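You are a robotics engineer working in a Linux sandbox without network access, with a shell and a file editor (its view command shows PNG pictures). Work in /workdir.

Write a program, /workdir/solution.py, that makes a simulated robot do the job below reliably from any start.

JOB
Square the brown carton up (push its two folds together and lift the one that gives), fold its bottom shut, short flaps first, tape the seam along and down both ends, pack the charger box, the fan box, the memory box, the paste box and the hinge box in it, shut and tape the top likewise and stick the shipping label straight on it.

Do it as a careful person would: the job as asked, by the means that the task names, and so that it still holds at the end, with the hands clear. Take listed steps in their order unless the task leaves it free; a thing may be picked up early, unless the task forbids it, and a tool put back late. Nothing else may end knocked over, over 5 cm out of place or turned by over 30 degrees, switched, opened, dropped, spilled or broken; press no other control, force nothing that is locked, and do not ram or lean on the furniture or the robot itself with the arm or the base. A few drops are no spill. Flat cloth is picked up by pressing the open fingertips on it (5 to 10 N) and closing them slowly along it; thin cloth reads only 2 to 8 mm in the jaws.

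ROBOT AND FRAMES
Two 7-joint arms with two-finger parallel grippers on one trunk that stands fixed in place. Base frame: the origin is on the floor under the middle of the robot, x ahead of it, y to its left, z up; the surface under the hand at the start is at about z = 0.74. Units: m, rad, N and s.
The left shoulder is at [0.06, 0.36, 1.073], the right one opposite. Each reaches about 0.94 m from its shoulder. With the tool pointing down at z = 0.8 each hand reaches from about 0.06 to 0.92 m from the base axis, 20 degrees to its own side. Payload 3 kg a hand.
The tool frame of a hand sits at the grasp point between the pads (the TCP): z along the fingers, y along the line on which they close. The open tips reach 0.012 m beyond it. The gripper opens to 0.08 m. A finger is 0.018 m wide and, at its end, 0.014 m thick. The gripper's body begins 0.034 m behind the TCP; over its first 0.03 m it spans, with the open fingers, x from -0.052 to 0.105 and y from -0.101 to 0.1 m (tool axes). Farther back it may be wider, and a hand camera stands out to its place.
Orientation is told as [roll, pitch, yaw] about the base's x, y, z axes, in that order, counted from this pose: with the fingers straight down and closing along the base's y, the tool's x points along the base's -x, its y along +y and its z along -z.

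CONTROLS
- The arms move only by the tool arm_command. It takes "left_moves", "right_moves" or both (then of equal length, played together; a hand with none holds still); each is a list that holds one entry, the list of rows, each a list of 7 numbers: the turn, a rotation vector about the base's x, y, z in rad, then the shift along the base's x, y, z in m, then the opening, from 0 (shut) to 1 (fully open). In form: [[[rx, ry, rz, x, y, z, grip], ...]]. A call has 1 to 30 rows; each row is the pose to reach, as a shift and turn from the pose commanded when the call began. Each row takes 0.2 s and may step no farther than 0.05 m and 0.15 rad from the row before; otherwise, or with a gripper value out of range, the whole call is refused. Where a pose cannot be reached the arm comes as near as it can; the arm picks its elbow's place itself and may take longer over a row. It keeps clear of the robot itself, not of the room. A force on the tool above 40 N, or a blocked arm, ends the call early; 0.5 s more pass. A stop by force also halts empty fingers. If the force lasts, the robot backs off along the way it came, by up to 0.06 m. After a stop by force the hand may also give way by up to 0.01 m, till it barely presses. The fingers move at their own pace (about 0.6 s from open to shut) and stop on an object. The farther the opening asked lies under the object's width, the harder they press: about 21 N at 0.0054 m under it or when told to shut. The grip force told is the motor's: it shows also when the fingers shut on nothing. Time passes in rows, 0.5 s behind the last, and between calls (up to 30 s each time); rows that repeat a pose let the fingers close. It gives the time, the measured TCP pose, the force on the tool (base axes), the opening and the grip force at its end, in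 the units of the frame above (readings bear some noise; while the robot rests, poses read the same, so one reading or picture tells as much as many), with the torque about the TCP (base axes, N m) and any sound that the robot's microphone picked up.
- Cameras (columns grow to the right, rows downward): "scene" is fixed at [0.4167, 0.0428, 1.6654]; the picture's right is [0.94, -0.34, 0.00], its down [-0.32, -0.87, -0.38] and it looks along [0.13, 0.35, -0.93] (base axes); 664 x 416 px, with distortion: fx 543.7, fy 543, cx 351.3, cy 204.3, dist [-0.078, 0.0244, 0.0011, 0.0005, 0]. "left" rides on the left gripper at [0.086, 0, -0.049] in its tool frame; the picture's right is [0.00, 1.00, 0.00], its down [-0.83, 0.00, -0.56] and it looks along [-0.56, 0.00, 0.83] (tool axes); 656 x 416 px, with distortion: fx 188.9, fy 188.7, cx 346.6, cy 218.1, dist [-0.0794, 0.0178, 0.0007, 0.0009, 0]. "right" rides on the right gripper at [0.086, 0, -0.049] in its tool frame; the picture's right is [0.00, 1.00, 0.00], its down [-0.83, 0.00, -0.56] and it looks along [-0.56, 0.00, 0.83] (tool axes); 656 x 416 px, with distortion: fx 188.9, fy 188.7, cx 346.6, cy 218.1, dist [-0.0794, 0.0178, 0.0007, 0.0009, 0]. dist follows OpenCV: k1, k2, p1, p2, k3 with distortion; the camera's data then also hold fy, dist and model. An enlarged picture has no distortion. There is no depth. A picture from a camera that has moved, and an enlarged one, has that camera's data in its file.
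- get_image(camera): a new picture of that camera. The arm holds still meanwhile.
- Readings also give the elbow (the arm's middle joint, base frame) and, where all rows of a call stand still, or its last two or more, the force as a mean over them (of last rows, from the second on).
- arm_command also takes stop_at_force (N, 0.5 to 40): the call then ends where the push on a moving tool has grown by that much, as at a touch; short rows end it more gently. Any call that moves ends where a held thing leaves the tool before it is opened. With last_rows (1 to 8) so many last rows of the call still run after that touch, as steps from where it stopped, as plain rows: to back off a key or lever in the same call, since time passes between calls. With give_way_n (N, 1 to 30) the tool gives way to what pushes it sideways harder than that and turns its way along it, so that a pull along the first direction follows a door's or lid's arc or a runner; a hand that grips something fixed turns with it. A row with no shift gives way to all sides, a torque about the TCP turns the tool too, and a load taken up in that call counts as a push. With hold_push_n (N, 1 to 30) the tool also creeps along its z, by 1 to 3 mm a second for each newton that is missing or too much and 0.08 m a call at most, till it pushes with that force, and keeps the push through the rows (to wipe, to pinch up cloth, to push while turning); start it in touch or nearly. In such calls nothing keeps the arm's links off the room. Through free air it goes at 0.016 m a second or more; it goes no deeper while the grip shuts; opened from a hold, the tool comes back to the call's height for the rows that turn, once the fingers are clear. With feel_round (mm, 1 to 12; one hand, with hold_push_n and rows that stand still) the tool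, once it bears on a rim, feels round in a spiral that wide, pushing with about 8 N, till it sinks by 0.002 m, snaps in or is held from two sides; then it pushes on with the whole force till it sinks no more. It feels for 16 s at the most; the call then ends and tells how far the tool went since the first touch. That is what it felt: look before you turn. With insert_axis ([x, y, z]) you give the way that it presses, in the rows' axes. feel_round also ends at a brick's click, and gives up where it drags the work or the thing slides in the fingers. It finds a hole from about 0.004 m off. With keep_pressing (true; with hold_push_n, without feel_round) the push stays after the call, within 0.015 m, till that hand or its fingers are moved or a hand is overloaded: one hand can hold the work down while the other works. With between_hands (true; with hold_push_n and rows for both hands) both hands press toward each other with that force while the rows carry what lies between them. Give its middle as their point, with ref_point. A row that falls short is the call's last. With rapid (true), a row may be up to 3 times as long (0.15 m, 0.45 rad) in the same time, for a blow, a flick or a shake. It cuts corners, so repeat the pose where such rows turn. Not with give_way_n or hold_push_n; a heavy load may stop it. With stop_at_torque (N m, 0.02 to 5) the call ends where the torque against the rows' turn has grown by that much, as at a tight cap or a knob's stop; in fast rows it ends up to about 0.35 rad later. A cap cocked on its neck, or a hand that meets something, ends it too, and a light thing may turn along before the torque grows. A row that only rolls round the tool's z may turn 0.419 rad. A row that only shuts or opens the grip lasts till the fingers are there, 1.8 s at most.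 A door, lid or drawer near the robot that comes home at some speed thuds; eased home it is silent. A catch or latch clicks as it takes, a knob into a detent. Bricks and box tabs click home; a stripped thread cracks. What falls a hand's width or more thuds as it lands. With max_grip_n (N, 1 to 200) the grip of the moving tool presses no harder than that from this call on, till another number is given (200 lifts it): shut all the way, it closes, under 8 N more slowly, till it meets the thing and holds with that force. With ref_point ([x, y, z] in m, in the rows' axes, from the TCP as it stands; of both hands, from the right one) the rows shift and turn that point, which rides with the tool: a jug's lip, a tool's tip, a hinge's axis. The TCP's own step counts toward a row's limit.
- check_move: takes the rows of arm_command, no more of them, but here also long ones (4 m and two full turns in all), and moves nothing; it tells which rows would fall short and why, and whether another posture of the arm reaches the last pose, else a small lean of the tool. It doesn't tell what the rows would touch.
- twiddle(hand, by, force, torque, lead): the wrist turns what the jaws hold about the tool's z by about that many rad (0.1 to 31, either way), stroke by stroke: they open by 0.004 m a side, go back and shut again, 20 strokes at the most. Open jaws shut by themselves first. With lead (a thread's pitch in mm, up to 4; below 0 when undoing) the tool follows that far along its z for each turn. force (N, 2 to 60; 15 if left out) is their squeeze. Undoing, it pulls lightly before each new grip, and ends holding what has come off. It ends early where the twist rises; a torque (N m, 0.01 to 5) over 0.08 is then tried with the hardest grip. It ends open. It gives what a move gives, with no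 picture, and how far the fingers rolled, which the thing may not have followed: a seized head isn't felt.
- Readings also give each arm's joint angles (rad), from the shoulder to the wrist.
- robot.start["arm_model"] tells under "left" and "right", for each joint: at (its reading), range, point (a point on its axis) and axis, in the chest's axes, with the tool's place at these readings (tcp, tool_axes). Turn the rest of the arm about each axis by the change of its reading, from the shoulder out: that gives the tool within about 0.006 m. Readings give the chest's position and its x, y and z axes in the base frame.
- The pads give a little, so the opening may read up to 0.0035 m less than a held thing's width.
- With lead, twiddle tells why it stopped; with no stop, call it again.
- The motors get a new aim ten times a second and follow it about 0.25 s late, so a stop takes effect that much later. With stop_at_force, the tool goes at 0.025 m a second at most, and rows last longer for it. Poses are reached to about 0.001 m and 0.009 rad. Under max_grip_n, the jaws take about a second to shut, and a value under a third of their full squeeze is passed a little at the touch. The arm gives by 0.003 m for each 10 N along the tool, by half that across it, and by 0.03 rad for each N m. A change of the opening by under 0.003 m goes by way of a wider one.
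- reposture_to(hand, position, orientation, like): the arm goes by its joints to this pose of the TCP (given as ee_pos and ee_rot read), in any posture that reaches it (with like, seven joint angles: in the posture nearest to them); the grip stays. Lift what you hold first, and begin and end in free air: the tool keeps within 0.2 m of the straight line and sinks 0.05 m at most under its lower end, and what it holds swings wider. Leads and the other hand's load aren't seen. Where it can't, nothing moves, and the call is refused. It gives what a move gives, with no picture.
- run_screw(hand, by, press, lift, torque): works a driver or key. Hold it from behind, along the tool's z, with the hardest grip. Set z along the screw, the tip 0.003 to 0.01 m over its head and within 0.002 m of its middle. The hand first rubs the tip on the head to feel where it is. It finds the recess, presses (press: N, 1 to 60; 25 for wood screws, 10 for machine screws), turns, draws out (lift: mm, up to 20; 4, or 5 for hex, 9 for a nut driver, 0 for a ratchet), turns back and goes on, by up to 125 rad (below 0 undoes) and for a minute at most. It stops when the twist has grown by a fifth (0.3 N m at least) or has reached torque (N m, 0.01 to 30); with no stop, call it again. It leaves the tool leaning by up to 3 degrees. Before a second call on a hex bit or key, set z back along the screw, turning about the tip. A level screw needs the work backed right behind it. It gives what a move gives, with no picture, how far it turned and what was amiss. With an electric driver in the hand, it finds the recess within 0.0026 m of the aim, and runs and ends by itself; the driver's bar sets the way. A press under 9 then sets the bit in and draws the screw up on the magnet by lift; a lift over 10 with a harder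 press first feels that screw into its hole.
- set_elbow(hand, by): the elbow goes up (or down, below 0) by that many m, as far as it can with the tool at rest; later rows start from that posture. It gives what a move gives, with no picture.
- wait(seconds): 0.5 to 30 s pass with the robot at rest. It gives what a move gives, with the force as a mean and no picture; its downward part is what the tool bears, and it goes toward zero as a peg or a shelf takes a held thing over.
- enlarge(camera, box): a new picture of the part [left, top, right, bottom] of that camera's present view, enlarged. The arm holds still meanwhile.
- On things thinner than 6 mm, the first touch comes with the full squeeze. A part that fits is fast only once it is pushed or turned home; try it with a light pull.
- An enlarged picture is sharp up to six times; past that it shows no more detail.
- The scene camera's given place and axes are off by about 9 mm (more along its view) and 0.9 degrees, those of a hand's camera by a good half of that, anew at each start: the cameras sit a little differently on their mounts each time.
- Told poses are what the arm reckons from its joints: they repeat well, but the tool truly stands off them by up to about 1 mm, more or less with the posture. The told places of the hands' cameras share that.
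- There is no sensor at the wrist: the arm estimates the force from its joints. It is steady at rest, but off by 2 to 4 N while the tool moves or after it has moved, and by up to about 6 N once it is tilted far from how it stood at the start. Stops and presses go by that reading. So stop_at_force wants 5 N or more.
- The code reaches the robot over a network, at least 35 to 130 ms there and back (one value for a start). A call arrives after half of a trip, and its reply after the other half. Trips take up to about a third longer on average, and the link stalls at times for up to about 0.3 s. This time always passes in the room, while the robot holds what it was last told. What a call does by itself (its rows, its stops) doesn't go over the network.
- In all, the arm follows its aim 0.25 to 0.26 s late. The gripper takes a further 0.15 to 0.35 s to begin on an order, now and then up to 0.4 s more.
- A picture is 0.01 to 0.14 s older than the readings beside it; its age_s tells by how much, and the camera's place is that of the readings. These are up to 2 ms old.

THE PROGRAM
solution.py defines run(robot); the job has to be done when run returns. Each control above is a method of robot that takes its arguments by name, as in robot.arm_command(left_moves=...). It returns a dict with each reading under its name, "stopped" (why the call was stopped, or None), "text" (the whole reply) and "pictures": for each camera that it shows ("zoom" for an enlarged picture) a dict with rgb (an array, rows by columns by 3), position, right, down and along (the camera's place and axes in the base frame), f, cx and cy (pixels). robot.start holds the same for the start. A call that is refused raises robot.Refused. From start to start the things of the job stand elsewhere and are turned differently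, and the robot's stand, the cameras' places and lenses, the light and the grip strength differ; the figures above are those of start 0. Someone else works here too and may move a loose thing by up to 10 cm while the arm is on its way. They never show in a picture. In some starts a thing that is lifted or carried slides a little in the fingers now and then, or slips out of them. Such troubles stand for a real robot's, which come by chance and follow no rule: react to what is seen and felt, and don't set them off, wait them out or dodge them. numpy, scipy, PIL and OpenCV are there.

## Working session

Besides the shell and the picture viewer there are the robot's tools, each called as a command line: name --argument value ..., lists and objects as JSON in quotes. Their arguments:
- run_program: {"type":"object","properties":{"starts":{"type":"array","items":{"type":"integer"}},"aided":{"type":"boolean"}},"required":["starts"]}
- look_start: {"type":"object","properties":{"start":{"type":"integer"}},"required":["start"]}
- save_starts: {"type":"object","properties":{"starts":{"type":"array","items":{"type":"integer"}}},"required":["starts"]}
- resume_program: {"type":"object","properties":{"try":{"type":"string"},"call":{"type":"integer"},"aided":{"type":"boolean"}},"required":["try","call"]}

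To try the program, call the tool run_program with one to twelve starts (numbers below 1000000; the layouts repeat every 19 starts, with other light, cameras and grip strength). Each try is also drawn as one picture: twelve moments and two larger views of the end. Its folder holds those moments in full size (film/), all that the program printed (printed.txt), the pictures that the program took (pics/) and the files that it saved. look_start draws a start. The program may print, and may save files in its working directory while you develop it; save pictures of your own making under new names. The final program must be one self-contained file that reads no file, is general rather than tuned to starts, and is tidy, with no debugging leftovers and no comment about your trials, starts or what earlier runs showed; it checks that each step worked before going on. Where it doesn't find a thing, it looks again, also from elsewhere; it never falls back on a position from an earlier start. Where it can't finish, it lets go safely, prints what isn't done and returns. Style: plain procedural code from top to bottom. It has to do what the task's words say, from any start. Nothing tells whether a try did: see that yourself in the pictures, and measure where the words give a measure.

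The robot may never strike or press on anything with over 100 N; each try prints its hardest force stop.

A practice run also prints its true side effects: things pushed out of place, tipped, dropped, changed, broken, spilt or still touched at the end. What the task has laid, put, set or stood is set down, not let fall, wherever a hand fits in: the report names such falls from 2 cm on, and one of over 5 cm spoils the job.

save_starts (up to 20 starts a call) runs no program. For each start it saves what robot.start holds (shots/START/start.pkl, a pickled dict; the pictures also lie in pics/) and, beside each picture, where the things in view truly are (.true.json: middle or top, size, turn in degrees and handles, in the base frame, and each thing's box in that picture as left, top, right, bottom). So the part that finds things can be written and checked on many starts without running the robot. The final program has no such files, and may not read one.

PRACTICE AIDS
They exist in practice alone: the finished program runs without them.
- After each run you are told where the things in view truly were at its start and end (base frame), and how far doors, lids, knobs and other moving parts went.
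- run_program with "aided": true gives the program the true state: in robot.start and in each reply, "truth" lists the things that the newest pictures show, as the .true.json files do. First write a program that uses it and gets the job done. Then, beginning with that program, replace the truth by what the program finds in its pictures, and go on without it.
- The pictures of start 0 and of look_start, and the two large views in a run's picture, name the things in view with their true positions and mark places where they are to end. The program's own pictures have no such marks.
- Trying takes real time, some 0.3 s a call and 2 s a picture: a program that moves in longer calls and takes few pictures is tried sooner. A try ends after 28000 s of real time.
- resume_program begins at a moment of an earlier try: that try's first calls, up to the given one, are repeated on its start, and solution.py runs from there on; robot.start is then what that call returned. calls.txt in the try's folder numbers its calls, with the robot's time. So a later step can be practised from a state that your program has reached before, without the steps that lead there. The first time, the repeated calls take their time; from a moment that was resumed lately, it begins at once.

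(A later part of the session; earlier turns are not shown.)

```bash
cd /workdir && cat dev/sol/50_carton.py
```

```text
# ---------------------------------------------------------------- setting the carton up

def fold_pose(side, camera, point, lean, rise=0, dip=0):
    """A hand whose fingertips' edge pushes on a fold at a point, its camera outward (1) or inward (-1).

    Rise turns the hand from upright to level, and dip lifts its wrist from there.
    """
    tool = turn(Y, rise) @ turn(X, -side * lean) @ axes(-Z, camera * side * Y)
    tool = turn(np.cross(Z, tool[:, 2]), dip) @ tool
    return point - tool @ (-0.009 * camera, 0, TIP), tool, 0.05


def squaring_steps(place, cameras, fine=True):
    """The steps that push the folds together, lift one, open the carton, stand it up and leave it."""
    def lying(gap, height, opened=2, speed=0.2):
        left = vec(FOLD_GRIP, sum(INNER) / 2 + gap, CARD + height)
        right = left + vec(0, -INNER[0] - INNER[1] * cos(opened) - 2 * gap, INNER[1] * sin(opened))
        return placed(place, {"left": fold_pose(1, cameras[1], left, 8), "right": fold_pose(-1, cameras[-1], right, 10),
                              "speed": speed})[0]

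    def held(x, y, yaw, height, opened, tilt, lean, rise, dip):
        span = np.hypot(INNER[0] + INNER[1] * cos(opened), INNER[1] * sin(opened))
        half = span / 2 - np.interp(opened, (24, 90, 130), (0.004, 0.002, 0))
        frame = turn(Y, rise) @ turn(X, -tilt)
        return placed((x, y, yaw), both(lambda side: fold_pose(
            side, cameras[side], height * Z + frame @ (FOLD_GRIP, side * half, 0), lean, rise, dip)))[0]

    x, y, _ = standing_spot(place)
    keys = np.array([(*moved(place, 0.0065 * Y), 0.034, 24, 9.7, 9, 0, 0), (place[0], y - 0.02, 0, 0.14, 30, 9, 18, 0, 0),
                     (x, y - 0.03, 0, 0.21, 75, -5, 62, 0, 0), (x, y - 0.02, 0, 0.2, 80, -5, 64, 90, 0),
                     (x, y, 0, 0.126, 138, -12, 66, 90, 15), (x, y, 0, 0.123, 120, -12, 66, 90, 15),
                     (x, y, 0, 0.123, 68, -12, 66, 90, 20), (x, y, 0, 0.2, 55, -12, 66, 85, 20),
                     (x, y, 0, 0.36, 55, -12, 40, 30, 0)])
    sweeps = [[held(*key) for key in np.linspace(first, last, count if fine else 4)[1:]]
              for first, last, count in zip(keys, keys[1:], (13, 21, 26, 21, 11, 21, 3, 5))]
    squeeze = [lying(0.008, 0.17), lying(0.008, 0.08), lying(0.008, 0.005, speed=0.1), lying(0.008, 0, speed=0.004),
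               lying(-0.004, 0, speed=0.015), *[lying(-0.004, 0, opened) for opened in (3, 4, 5, 6, 8, 10, 12, 15, 18, 21, 24)]]
    return squeeze, sum(sweeps[:4], []), sum(sweeps[4:], [])


def standing_spot(flat):
    return spot(np.clip(flat[0] - spot(0.01, 0)[0], 0.07, 0.11), -0.06)


def plan_squaring():
    """Where the flat carton and the hands have most room, and which way each hand's camera is to face."""
    places = [spot(*place) for place in itertools.product((0.05, 0.08, 0.11), np.arange(-0.1, 0.03, 0.02), (0, -12))]
    costs = np.array([8 * lack(room_around(place, FLAT), 0.02) + 10 * distance(place, spot(0.08, -0.04))
                      + 0.04 * abs(place[2]) for place in places])
    blocks, strain = obstacles("flat"), {}
    for camera in (1, -1):
        trials = [squaring_steps(place, {1: camera, -1: camera}, fine=False) for place in places]
        for hand, side in SIDE.items():
            paths = [[step[hand] for step in squeeze[:3] + swing + leave] for squeeze, swing, leave in trials]
            strain[side, camera] = postures(hand, paths, blocks)[0].min(1) + [
                8 * lack(hand_room(path, blocks)[0].min(), 0.018) for path in paths]
    best = np.argmin(costs + sum(np.minimum(strain[side, 1], strain[side, -1]) for side in (1, -1)))
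    return places[best], {side: min((1, -1), key=lambda camera: strain[side, camera][best]) for side in (1, -1)}


def draw_flat(goal):
    """Draws the flat carton over the table with two fingertips; tells whether it came to the goal."""
    def pressing(place, height, speed):
        step = {"left": fingertip(vec(0.04, 0.085, height), Z, turn(X, -15) @ turn(Y, 15) @ DOWN, 0),
                "right": fingertip(vec(-0.03, -0.135, height + 0.002), Z, turn(X, 10) @ DOWN, 0)}
        return placed(place, dict(step, speed=speed))[0]

    for _ in range(TRIES):
        place = PLACES["flat"]
        prepare(pressing(place, 0.16, 0.2), pressing(place, 0.01, 0.2), pressing(goal, 0.01, 0.2), pressing(goal, 0.15, 0.2))
        if not locate("flat", [take_view(hand) for hand in SIDE]):
            find("flat")
        if distance(place, PLACES["flat"]) < 0.015:
            break
    place = PLACES["flat"]
    between = place + (goal - place) * (0.8, 0.5, 0.4)
    follow(pressing(place, 0.02, 0.12), pressing(place, 0.0055, 0.015), pressing(between, 0.0055, 0.06),
           pressing(goal, 0.0055, 0.06), pressing(goal, 0.15, 0.2))
    PLACES["flat"] = goal
    find("flat")
    return distance(goal, PLACES["flat"]) < 0.015 and abs(PLACES["flat"][2] - goal[2]) < 5


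def stand_up(cameras):
    """Pushes the folds together, lifts the one that gives, and stands the opened carton bottom up."""
    squeeze, swing, leave = squaring_steps(PLACES["flat"], cameras)
    prepare(*squeeze, *swing, *leave, but=["flat"])
    follow(*squeeze)
    if not 3 < push("right", Y) < 25:
        follow(*squeeze[::-1])
        return False
    follow(*swing)
    call("wait", seconds=10)
    follow(*leave)
    PLACES["bottom"] = vec(*standing_spot(PLACES.pop("flat"))[:2], 40, 0, 0, 0, 0, 0)
    return True


def square_up():
    goal, cameras = plan_squaring()
    for _ in range(TRIES + 1):
        if draw_flat(goal) and stand_up(cameras):
            return
    raise Trouble("the carton does not open")


# ---------------------------------------------------------------- moving the standing carton

def best_place(places, *stages):
    """The place where the carton has room and the arms can best make the stages' steps; the first is preferred."""
    costs = np.array([8 * lack(room_around(place, INNER), 0.03) + 15 * distance(place, places[0])
                      + 0.03 * abs(place[2] - places[0][2]) for place in places])
    for steps in stages:
        costs += effort([placed(place, *steps) for place in places], *HINGE) / 2
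    return places[costs.argmin()]


def work_spot(end):
    spread = 38 * (end == "top")
    places = [spot(*place) for place in itertools.product((0.14, 0.115, 0.17, 0.2), (-0.06, -0.1, -0.025), (0, 12, 24))]
    short = short_flap_steps(end, spread)[0]
    return best_place(places, short[:2] + short[5::4], long_flap_steps(end, spread)[0][1::8], sum(tape_steps(end), []),
                      pinch_steps(end, -30) if end == "top" else [clasp_step(0.11, 0, 20, 0.02)])


def pinch_steps(end, angle):
    """Steps that take two flaps between the fingers: the bottom's long ones, or the top's short ones at that angle."""
    def long(side, lift):
        return vec(side * 0.07, side * HALF["long"], HINGE[end]["long"] + 0.058 + lift), turn(Y, side * 12) @ DOWN, 0.5

    def short(side, angle, opening, lift=0):
        point = vec(side * (HALF["short"] - 0.062 * sin(angle)), 0, HINGE[end]["short"] + 0.062 * cos(angle) + lift)
        return point, axes(-vec(side * sin(22), 0, cos(22)), side * Y), opening

    if end == "bottom":
        return [both(long, 0.09), both(long, 0)]
    return [both(short, min(angle, -12), 0.7, 0.11), both(short, min(angle, -12), 0.7), both(short, -22, 0.3)]


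def move_carton(end, goal):
    """Carries the carton by two flaps to the goal, unless it stands there; gives the last views of it."""
    def gripping(place, lift, opening):
        return placed(place, {hand: shifted(steps[-1][hand], lift * Z, opening) for hand in SIDE})[0]

    for _ in range(TRIES + 1):
        views = find(end)
        place = PLACES[end]
        if distance(place, goal) < 0.016 and abs(place[2] - goal[2]) < 6:
            return views
        steps = pinch_steps(end, place[4:6].mean())
        shares = (1 - cos(np.linspace(0, 180, 10 + int(abs(goal[2] - place[2]) / 5)))) / 2
        take = placed(place, *steps) + [gripping(place, 0, 0)] * 3
        carry = [gripping(place[:3] + share * (goal - place[:3]), 0.005, 0) for share in shares] + [gripping(goal, 0, 0)] * 2
        leave = [gripping(goal, 0, 0.5)] * 3 + placed(goal, *pinch_steps(end, (place[4:6].mean() - 22) / 2)[-2::-1])
        prepare(*take, *carry, *leave, but=[end])
        follow(*take)
        if all(0.001 < ROBOT[hand + "_opening"] < 0.008 for hand in SIDE):
            follow(*carry, *leave)
            PLACES[end] = vec(*goal, *place[3:])
        else:
            follow(*take[::-1])
    raise Trouble("the carton does not come to its place")


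def clasp_step(height, angle, lean, gap, speed=0.2):
    """Both hands with their open fingertips that far from the long walls of the carton, which is turned by angle."""
    return both(lambda side: fingertip(vec(0, side * (HALF["long"] + CARD / 2 + gap), height), side * Y,
                                       turn(Y, angle) @ axes(-vec(0, side * cos(lean), sin(lean)), -Z), 1), speed=speed)


def turn_over(goal):
    """Takes the carton between both hands by its long walls and sets it down on its bottom."""
    def clasping(place, *arguments):
        return placed(place, clasp_step(*arguments))[0]

    place, height, squeeze = PLACES["bottom"][:3], HINGE["bottom"]["long"] - 0.058, -0.004
    middle = vec(place[0], spot(0, -0.115)[1], 0)
    quarters = (0.25, 0.5, 0.75, 1)
    take = [clasping(place, height + 0.14, 0, 40, 0.06), clasping(place, height + 0.02, 0, 20, 0.02),
            clasping(place, height, 0, 20, 0.01), clasping(place, height, 0, 20, squeeze, 0.015)]
    swing = [clasping(place, height + 0.04, 0, 16, squeeze),
             *[clasping(place + k * (middle - place), 0.15 + 0.05 * k, 0, 16 - 16 * k * k, squeeze) for k in quarters],
             *[clasping(middle, 0.2, 180 * k, 0, squeeze) for k in quarters],
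             *[clasping(middle + k * (goal - middle), 0.2 - 0.13 * k, 180, -28 * k, squeeze) for k in quarters],
             clasping(goal, 0.06, 180, -28, squeeze, 0.015), clasping(goal, 0.06, 180, -28, 0.008, 0.02),
             clasping(goal, 0.1, 180, -34, 0.025), clasping(goal, 0.26, 180, -60, 0.05)]
    prepare(*take, *swing, but=["bottom"])
    follow(*take)
    if push("left", -Y) + push("right", Y) < 6:
        follow(*take[::-1])
    else:
        follow(*swing)
        PLACES["top"] = vec(*goal, -PLACES.pop("bottom")[3], 0, 0, 0, 0)


# ---------------------------------------------------------------- flaps

def flap_pose(side, end, kind, angle, face, radius, lean, opening, lift=0, out=0):
    """A hand whose fingertip lies on a flap's outer face (1) or inner face (-1), at a radius from its hinge."""
    outward = side * (X if kind == "short" else Y)
    tool = axes(-sin(lean) * outward - cos(lean) * Z, side * Y)
    normal = face * (cos(angle) * outward + sin(angle) * Z)
    point = ((HALF[kind] + out - radius * sin(angle)) * outward + (HINGE[end][kind] + lift + radius * cos(angle)) * Z
             + CARD / 2 * normal)
    return fingertip(point, normal, tool, opening, np.sign(-outward @ tool[:, 1]) if kind == "short" else 0)


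def short_flap_steps(end, spread):
    def pose(side, angle, lift=0, out=0):
        return flap_pose(side, end, "short", angle, 1, np.interp(angle, (60, 130), (0.047, 0.035)),
                         np.interp(angle, (-20, 30, 90, 150), (8, 20, 20, 14)), np.clip(0.7 + angle / 60, 0, 1), lift, out)

    out = 0.01 + FLAP * sin(spread)
    fold = [both(pose, angle) for angle in np.linspace(-20, 151, 16)]
    return ([both(pose, -20, 0.09, out), both(pose, -20, -0.01, out), *fold],
            [both(pose, 125), both(pose, 90), both(pose, 30, 0.09)])


def long_flap_steps(end, spread):
    def pose(side, angle, lift=0, out=0):
        return flap_pose(side, end, "long", angle, 1, np.interp(angle, (45, 75), (0.06, 0.038)),
                         np.interp(angle, (-20, 0, 60), (15, 25, 45)), 0.4, lift, out)

    out = 0.005 + FLAP * sin(spread)
    fold = [both(pose, angle) for angle in (*range(-20, 91, 5), 94, 98)]
    return ([both(pose, -20, 0.09, out), both(pose, -20, -0.02, out), *fold],
            [both(pose, 90), both(pose, 70), both(pose, 45), both(pose, 20, 0.08)])


def spread_steps(kind, angle):
    def pose(side, angle, lift=0):
        lean = np.interp(angle, (-80, -25), (0 if kind == "short" else 12, 24))
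        return flap_pose(side, "top", kind, angle, -1, 0.059, lean, 0.5, lift)

    bend = [both(pose, now) for now in np.linspace(angle + 12, SPREAD[kind], 9)]
    return [both(pose, angle + 12, 0.09), *bend], [both(pose, -60), both(pose, -40, 0.01), both(pose, -40, 0.1)]


def flaps_show(views, end, kind, angle):
    """How much of a flap of that kind shows at that angle, from 0 to 1."""
    place = PLACES[end].copy()
    place[FLAPS[kind]] = angle
    parts = shape(end, place)
    walls = np.vstack(parts[:4])
    behind = [walls, *parts[FLAPS["long"]]] if kind == "short" else [walls]
    return max(shows(views, end, [flap], behind) for flap in parts[FLAPS[kind]])


def fold_shut(end):
    """Folds the flaps in and holds them till their creases keep the short ones level and the long ones leaning in."""
    move_carton(end, work_spot(end))
    for attempt in range(TRIES + 1):
        require(attempt < TRIES, "the short flaps do not stay down")
        fold, leave = short_flap_steps(end, max(-PLACES[end][FLAPS["short"]].min(), 0))
        push_flaps(end, fold, 22, leave)
        PLACES[end][FLAPS["short"]] = 90
        if flaps_show(find(end), end, "short", 0) < 0.45:
            break
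    fold, leave = long_flap_steps(end, max(-PLACES[end][FLAPS["long"]].min(), 0))
    require(push_flaps(end, fold, 10, leave) < 0.004, "the long flaps do not shut")
    PLACES[end][FLAPS["long"]] = AJAR


def push_flaps(end, bend, seconds, leave):
    """Bends two flaps, holds them and leaves; tells how far above the first step of leaving the hands were held."""
    bend, leave = placed(PLACES[end], *bend), placed(PLACES[end], *leave)
    prepare(*bend, *leave)
    follow(*bend)
    call("wait", seconds=seconds)
    gap = max(pose_now(hand)[0][2] - leave[0][hand][0][2] for hand in SIDE)
    follow(*leave)
    return gap


def spread_flaps(kind):
    bend, leave = spread_steps(kind, PLACES["top"][FLAPS[kind]].max())
    push_flaps("top", bend, 1, leave)
    PLACES["top"][FLAPS[kind]] = SPREAD[kind] / 2


def open_for_packing():
    """Stands the carton on its taped bottom, crosswise, with its flaps spread out of the hands' way."""
    places = list(itertools.product((0.085, 0.1, 0.12), (-0.03, -0.055, -0.08, -0.01)))
    pinch = pinch_steps("top", -22)
    goal = best_place([spot(*place) for place in places], [clasp_step(0.06, 180, -28, 0.01)],
                      spread_steps("long", 0)[0][::3], pinch)
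    for _ in range(TRIES):
        if "bottom" in PLACES:
            find("bottom")
            turn_over(goal)
    require("top" in PLACES, "the carton cannot be held")
    find("top")
    if PLACES["top"][FLAPS["long"]].max() > -30:
        spread_flaps("long")
    PLACES["packing"] = best_place([spot(*place, 90) for place in places], pinch + spread_steps("short", 0)[0][::3])
    move_carton("top", PLACES["packing"])
    spread_flaps("short")
```

```bash
cd /workdir && cat dev/sol/55_tape.py dev/sol/60_pack.py
```

```text
# ---------------------------------------------------------------- the tape gun

# The grip and the tool's axes in the gun's frame, for the gun with its side plate down (0) and up (180).
# The handle's end lies against the hand, so the gun cannot droop.
GUN_HOLDS = {0: (vec(-0.04, -0.017, 0.003), turn(Y, -19) @ DOWN),
             180: (vec(-0.085, -0.017, -0.003), turn(X, 180) @ turn(Y, -22) @ turn(Z, 180) @ DOWN)}


def gun_grip(hand, place, height, opening, speed=0.2):
    """A hand that high over its grip on the gun that lies at a place."""
    (point, tool), lying = GUN_HOLDS[place[3]], turn(X, place[3])
    return placed(place, {hand: (lying @ point + (GUN_WIDTH / 2 + height) * Z, lying @ tool, opening), "speed": speed})[0]


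def gun_lift(hand, place, opening):
    return [gun_grip(hand, place, height, opening, speed) for height, speed in ((0.02, 0.04), (0.12, 0.1), (0.26, 0.2))]


def take_gun(hand):
    place = PLACES["gun"]
    follow(gun_grip(hand, place, 0.12, 0.6))
    seen, quality = fit([take_view(hand)], {"gun": place})["gun"]
    require(quality >= SEEN and distance(place, seen) < 0.008 and abs(place[2] - seen[2]) < 4, "the gun has moved")
    place = (place + seen) / 2
    follow(gun_grip(hand, place, 0.03, 0.6, 0.1))
    follow(gun_grip(hand, place, 0, 0.6, 0.025), stop_at_force=12)
    set_grip(0, hand)
    require(holds(hand, GUN_HANDLE), "the jaws miss the gun's handle")
    LIFTED.setdefault("gun", place)
    follow(*gun_lift(hand, place, 0))


def lay_gun(hand):
    """Lays the gun where it was first taken from."""
    place = LIFTED["gun"]
    follow(*[dict(step, speed=0.15) for step in gun_lift(hand, place, 0)[::-1]])
    follow(gun_grip(hand, place, -0.001, 0, 0.012), stop_at_force=8)
    set_grip(0.6, hand)
    PLACES["gun"] = LIFTED.pop("gun")
    follow(*gun_lift(hand, place, 0.6))


def turn_gun_over():
    """Passes a gun that fell on its other side from hand to hand, nose down, and lays it back in its place."""
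    def holding(hand, back, opening):
        (point, tool), hanging = GUN_HOLDS[180 * (hand == giver)], axes(SIDE[taker] * Y, -Z)
        return {hand: (vec(0.48, 0, 1.15) + hanging @ (point - back * tool[:, 2]), hanging @ tool, opening), "speed": 0.05}

    fetch = {hand: gun_lift(hand, PLACES["gun"], 0.6)[::-1] for hand in SIDE}
    giver, taker = sorted(SIDE, key=lambda hand: postures(hand, [[step[hand] for step in fetch[hand]]], obstacles())[0].min())
    park(taker)
    prepare(*fetch[giver])
    take_gun(giver)
    prepare({**holding(giver, 0, 0), **holding(taker, 0.14, 0.8)}, holding(taker, 0, 0.8), holding(giver, 0.14, 0.8))
    follow(holding(taker, 0, 0.8), stop_at_force=12)
    set_grip(0, taker)
    require(holds(taker, GUN_HANDLE), "the second hand misses the gun's handle")
    set_grip(0.8, giver)
    follow(holding(giver, 0.14, 0.8))
    park(giver)
    prepare(*gun_lift(taker, LIFTED["gun"], 0)[::-1], but=["gun"])
    lay_gun(taker)


# ---------------------------------------------------------------- taping

def seam_end(end, side):
    """The far (1) or near (-1) end of the seam."""
    return vec(side * (INNER[0] / 2 + CARD), 0, HINGE[end]["long"] + CARD / 2)


def rolling(point, normal, lean, force, speed=0.04, slide=0):
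    """A step that presses the roller on a point of a face, with the handle raised by lean toward the robot.

    Slide is how far the gun sits forward in the jaws; give is how far the arm yields to the force.
    """
    (grip, tool), gun = GUN_HOLDS[0], axes(-Y, vec(cos(lean), 0, -sin(lean)))
    arm = gun @ (grip - GUN_ROLLER - slide * X)
    lever = np.cross(Y, arm)
    give = force * (0.0004 * normal + 0.03 * lever * (lever @ normal))
    return {"right": (point + ROLLER * normal - give + arm, gun @ tool, 0), "speed": speed, "give": give}


def dab_steps(end, side, depth, force):
    """Steps that roll along an end wall to a depth and press there briefly."""
    return [rolling(seam_end(end, side) - depth * Z, side * X, 90 if side > 0 else 28, press, speed)
            for press, speed in ((2, 0.03), (force, 0.2), (force, 0.2), (2, 0.2))]


def tape_steps(end, slide=0):
    """Steps that hold the flaps shut, go to the far wall, over its edge, along the seam and away from the near wall.

    The roller passes the edges without pressing, lest it catch.
    """
    far, near, backward = seam_end(end, 1), seam_end(end, -1), turn(Z, 180) @ DOWN

    def holding(x, lean, opening):
        return [{"left": fingertip(vec(x, 0, far[2] + height), Z, turn(Y, -lean) @ backward, opening), "speed": speed}
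                for height, speed in ((0.06, 0.2), (0.012, 0.08), (-0.005, 0.012))]

    def aside(x, y, height):
        return {"left": (vec(x, y, far[2] + height), turn(Y, 130 * y - 5) @ backward, 0.55)}

    approach = [aside(-0.04, 0.06, 0.14), *holding(-0.085, 20, 0.55), rolling(far + (0.035, 0, 0.06), X, 90, 0, 0.2),
                rolling(far + (0.015, 0, -DABS[0]), X, 90, 0, 0.2)]
    over = [rolling(far + (0.008, 0, 0.012), Z, 90, 0), rolling(far + (-0.012, 0, 0.012), Z, 88, 0)]
    along = [rolling(far - 0.012 * X, Z, 88, 9, 0.015, slide), rolling(far - 0.05 * X, Z, 88, 11, 0.04, slide),
             {"left": shifted(approach[3]["left"], vec(-0.005, 0.02, 0.025))}, aside(-0.06, 0.12, 0.07), aside(0, 0.2, 0.09),
             *[rolling(far - (0.05 + 0.167 * k) * X, Z, 88 - 52 * k, 11 - 2 * k, 0.05, slide) for k in np.arange(1, 7) / 6],
             aside(0.06, 0.2, 0.09), *holding(0.07, -10, 0.75),
             rolling(near + (-0.005, 0, 0.004), -X, 32, 0, 0.04, slide), rolling(near + (-0.005, 0, -DABS[1]), -X, 28, 0, 0.04, slide)]
    away = [rolling(near + (-0.015, 0, -DABS[0]), -X, 36, 0), rolling(near + (-0.015, 0, 0.08), -X, 45, 0, 0.12)]
    return approach, over, along, away


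def stick_on_wall(end, side, shift):
    """Presses the tape on an end wall at each depth, ever harder till it is heard to run."""
    place = moved(PLACES[end], shift)
    for depth, force in itertools.product(DABS[::side], (7, 10, 13, 17)):
        if (end, side, depth) not in TAPED:
            heard("rip")
            follow(*placed(place, *dab_steps(end, side, depth - shift[2], force)))
            if heard("rip"):
                TAPED.add((end, side, depth))
    require(any((end, side, depth) in TAPED for depth in DABS), "the tape does not take on an end wall")


def feel_slide(end):
    """Presses the roller on the seam; tells from the arm's yielding how far the gun sits forward in the jaws."""
    slide, (grip, hold) = 0, GUN_HOLDS[0]
    for _ in range(TRIES + 1):
        (step,) = placed(PLACES[end], tape_steps(end, slide)[2][0])
        follow(step)
        position, tool = pose_now("right")
        lag = position - AIM["right"][0] + (tool - AIM["right"][1]) @ hold.T @ (GUN_ROLLER - grip)
        slide += lag[2] - step["give"][2]
        if lag[2] > step["give"][2] / 2:
            return slide
    raise Trouble("the roller does not meet the seam")


def run_tape(end):
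    """Lays one strip up the far wall, along the seam and down the near wall, and breaks it off."""
    place = PLACES[end]
    approach, over, _, away = tape_steps(end)
    follow(*placed(place, *approach))
    stick_on_wall(end, 1, 0 * X)
    follow(*placed(place, *over))
    slide = feel_slide(end)
    along = placed(place, *tape_steps(end, slide)[2])
    for stretch, steps in (("start", along[:2]), ("rest", along[2:])):
        require(ROBOT["right_opening"] < GUN_HANDLE + 0.0015, "the gun has turned in the jaws")
        follow(*steps)
        require(heard("rip") or (end, stretch) in TAPED, "the tape does not run along the seam")
        TAPED.add((end, stretch))
    stick_on_wall(end, -1, slide * vec(-cos(28), 0, sin(28)))
    follow(*placed(place, *away))


def tape_shut(end):
    if not locate("gun", find(end)):
        find("gun")
    if PLACES["gun"][3]:
        turn_gun_over()
        locate("gun", find(end))
    place, lift = PLACES[end], gun_lift("right", PLACES["gun"], 0.6)
    steps = placed(place, *sum(tape_steps(end), []))
    prepare({**lift[-1], **steps[0]}, *lift[::-1], *lift, *steps, *lift[::-1], but=["gun"])
    take_gun("right")
    try:
        run_tape(end)
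    finally:
        outward = turn(Z, place[2])[:, 0] * np.sign(AIM["right"][0][0] - place[0])
        rise = max(TABLE + HINGE[end]["long"] + 0.24 - AIM["right"][0][2], 0)
        follow({"right": shifted(AIM["right"], rise * (Z + 0.2 * outward)), "speed": 0.08},
               {"left": shifted(AIM["left"], 0.08 * Z)}, {"left": shifted(AIM["left"], vec(0, 0.12, 0.15))})
        if holds("right", GUN_HANDLE):
            lay_gun("right")
    PLACES[end] = vec(*place[:4], 90, 90, 90, 90)
    require(flaps_show(find(end), end, "long", AJAR) < 0.4, "the tape does not hold the flaps")


# ---------------------------------------------------------------- packing

# Per box: its place along the carton, the height of what it lies on, and the hand's roll.
# Two go to the ends first; the others make a pile in the middle, which leaves the short flaps room.
PACKING = {"memory": (0.045, 0.007, 24), "paste": (-0.036, 0.006, -24), "charger": (0.008, 0.0055, 7),
           "fan": (0.005, 0.0335, 0), "hinge": (0.006, 0.0555, 0)}


def box_path(place, yaw, tilt, roll):
    """Poses from high above a box down to the grip, with the hand turned by yaw from the box's length."""
    askew = abs(wrap(yaw, 180 if place[3] > place[4] else 90))
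    opening = (place[4] / cos(askew) + 0.018 * sin(askew) + 0.014) / 0.08
    tool = turn(Z, place[2] + yaw) @ turn(X, roll) @ turn(Y, tilt) @ DOWN
    grip = at(place, (0, 0, place[5] + 0.002))
    return [(grip + height * Z, tool, opening) for height in (0.22, 0.12, 0.06, 0.02, 0)]


def packing_turn(name, grip):
    """The tilt and roll of the hand in the carton; on top of the pile it may stay nearer to how it gripped."""
    _, floor, roll = PACKING[name]
    if floor < 0.02:
        return 20, roll
    return np.clip(grip[1], 5, 22), np.clip(grip[2], -8, 8)


def plan_pick(name):
    """The hand and the turn of it that reach a box with the most room."""
    place, blocks = PLACES[name], obstacles(name)
    period = 180 if place[3] > place[4] else 90
    grips = [grip for grip in itertools.product(range(0, 360, 15), (-16, -4, 8, 20, 32, 44), (0, -10, 10, -20, 20))
             if abs(wrap(grip[0], period)) <= 45 and box_path(place, *grip)[0][2] <= 1
             and abs(grip[1] - packing_turn(name, grip)[0]) < 26 and abs(grip[2] - PACKING[name][2]) < 26]
    costs = []
    for yaw, tilt, roll in grips:
        body, fingers = hand_room(box_path(place, yaw, tilt, roll), blocks)
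        costs.append(8 * lack(body.min(), 0.015) + 4 * lack(fingers.min(), 0.005)
                     + 0.02 * abs(wrap(yaw, period)) + 0.03 * abs(tilt - 8) + 0.1 * abs(roll))
    best = (25, "", ())
    for few in np.array_split(np.argsort(costs), len(grips) // 24 + 1):
        if costs[few[0]] + 4 < best[0]:
            for hand in SIDE:
                reach = postures(hand, [box_path(place, *grips[i])[::2] for i in few], blocks)[0].min(1)
                best = min(best, *[(costs[i] + cost, hand, grips[i]) for i, cost in zip(few, reach)])
    require(best[1], f"no hand reaches the {name} box")
    return best[1:]


def pick(name, hand, grip):
    """Lifts a box and gives its corners in the tool's frame; one that stands on a narrow side is tipped over instead."""
    place = PLACES[name]
    path = [{hand: pose} for pose in box_path(place, *grip)]
    park(*[other for other in SIDE if other != hand])
    prepare(*path, but=[name])
    follow(path[2])
    seen, quality = fit([take_view(hand)], {name: place})[name]
    require(quality >= SEEN and distance(place, seen) < 0.008 and abs(seen[2] - place[2]) < 8, f"the {name} box has moved")
    path = [{hand: pose} for pose in box_path(seen, *grip)]
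    follow(path[3])
    require(not follow(dict(path[4], speed=0.025), stop_at_force=10), f"the fingers meet something at the {name} box")
    if place[5] > BOXES[name][2] + 0.003:
        way = max((place[5] + 0.015) * Y, -(place[5] + 0.015) * Y,
                  key=lambda way: clearance(shape(name, moved(seen, way))[0], 0, obstacles(name, "table")))
        follow(*[{hand: box_path(moved(seen, way), *grip)[i], "speed": 0.06} for i in (4, 1)])
        return None
    set_grip(0, hand)
    require(holds(hand, place[4]), f"the jaws do not close on the {name} box")
    LIFTED[name] = seen
    follow({hand: shifted(path[3][hand], 0, 0), "speed": 0.06}, {hand: shifted(path[0][hand], 0, 0)})
    position, tool, _ = path[4][hand]
    aligned = seen + (0, 0, wrap(grip[0], 180 if place[3] > place[4] else 90), 0, 0, 0)
    return (shape(name, aligned)[0] - position) @ tool


def packing_step(hand, along, height, tilt, roll, opening, speed=0.2):
    pose = vec(-0.00025 * tilt, along, height), turn(X, roll) @ turn(Y, tilt) @ DOWN, opening
    return placed(PLACES["top"][:3] - (0, 0, 90), {hand: pose, "speed": speed})[0]


def put_in(name, hand, grip, corners):
    """Sets a box down in the carton, by touch, and leaves it."""
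    along, floor, _ = PACKING[name]
    tilt, roll = packing_turn(name, grip)
    height = floor + 0.001 - (corners @ (turn(X, roll) @ turn(Y, tilt) @ DOWN).T)[:, 2].min()
    astray = sum(BOXES[other][2] for other in LIFTED if other != name and abs(PACKING[other][0]) < 0.02)
    path = [packing_step(hand, along, now, tilt, roll, 0) for now in (0.25, height + 0.03, height - astray)]
    prepare(*path, but=[name])
    follow(path[1])
    follow(dict(path[2], speed=0.018), stop_at_force=8)
    require(holds(hand, PLACES[name][4]), f"the {name} box slipped out of the fingers")
    opening = ROBOT[hand + "_opening"] / 0.08 + 0.13
    set_grip(opening, hand)
    del PLACES[name], LIFTED[name]
    if along > 0.02:
        # Shut fingers push the first box on toward the end wall, which gives the pile more room.
        follow(packing_step(hand, along, 0.075, tilt, roll, opening), packing_step(hand, 0.009, 0.075, tilt, 12, 0, 0.04),
               packing_step(hand, 0.009, 0.05, tilt, 12, 0))
        follow(packing_step(hand, 0.009, 0.028, tilt, 12, 0, 0.02), packing_step(hand, 0.03, 0.03, tilt, 22, 0, 0.02),
               stop_at_force=8)
    follow({hand: shifted(AIM[hand], (TABLE + 0.25 - AIM[hand][0][2]) * Z)})


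def fell_inside(name, views):
    """Whether a box that slipped from the fingers lies in the carton."""
    inside = at(PLACES["top"], block((0, 0, 0.04), (*INNER, 0.08)))
    if locate(name, views):
        return clearance(at(PLACES[name], [0.04 * Z]), 0, [inside]) < 0
    return shows(views, name, [inside]) > 0.015


def pack(name):
    for _ in range(TRIES):
        if name not in PLACES:
            return
        views = move_carton("top", PLACES["packing"])
        if name in LIFTED and fell_inside(name, views):
            del PLACES[name]
            return
        if not locate(name, views):
            find(name)
        hand, grip = plan_pick(name)
        corners = pick(name, hand, grip)
        if corners is not None:
            put_in(name, hand, grip, corners)
    require(name not in PLACES, f"the {name} box does not lie flat")
```

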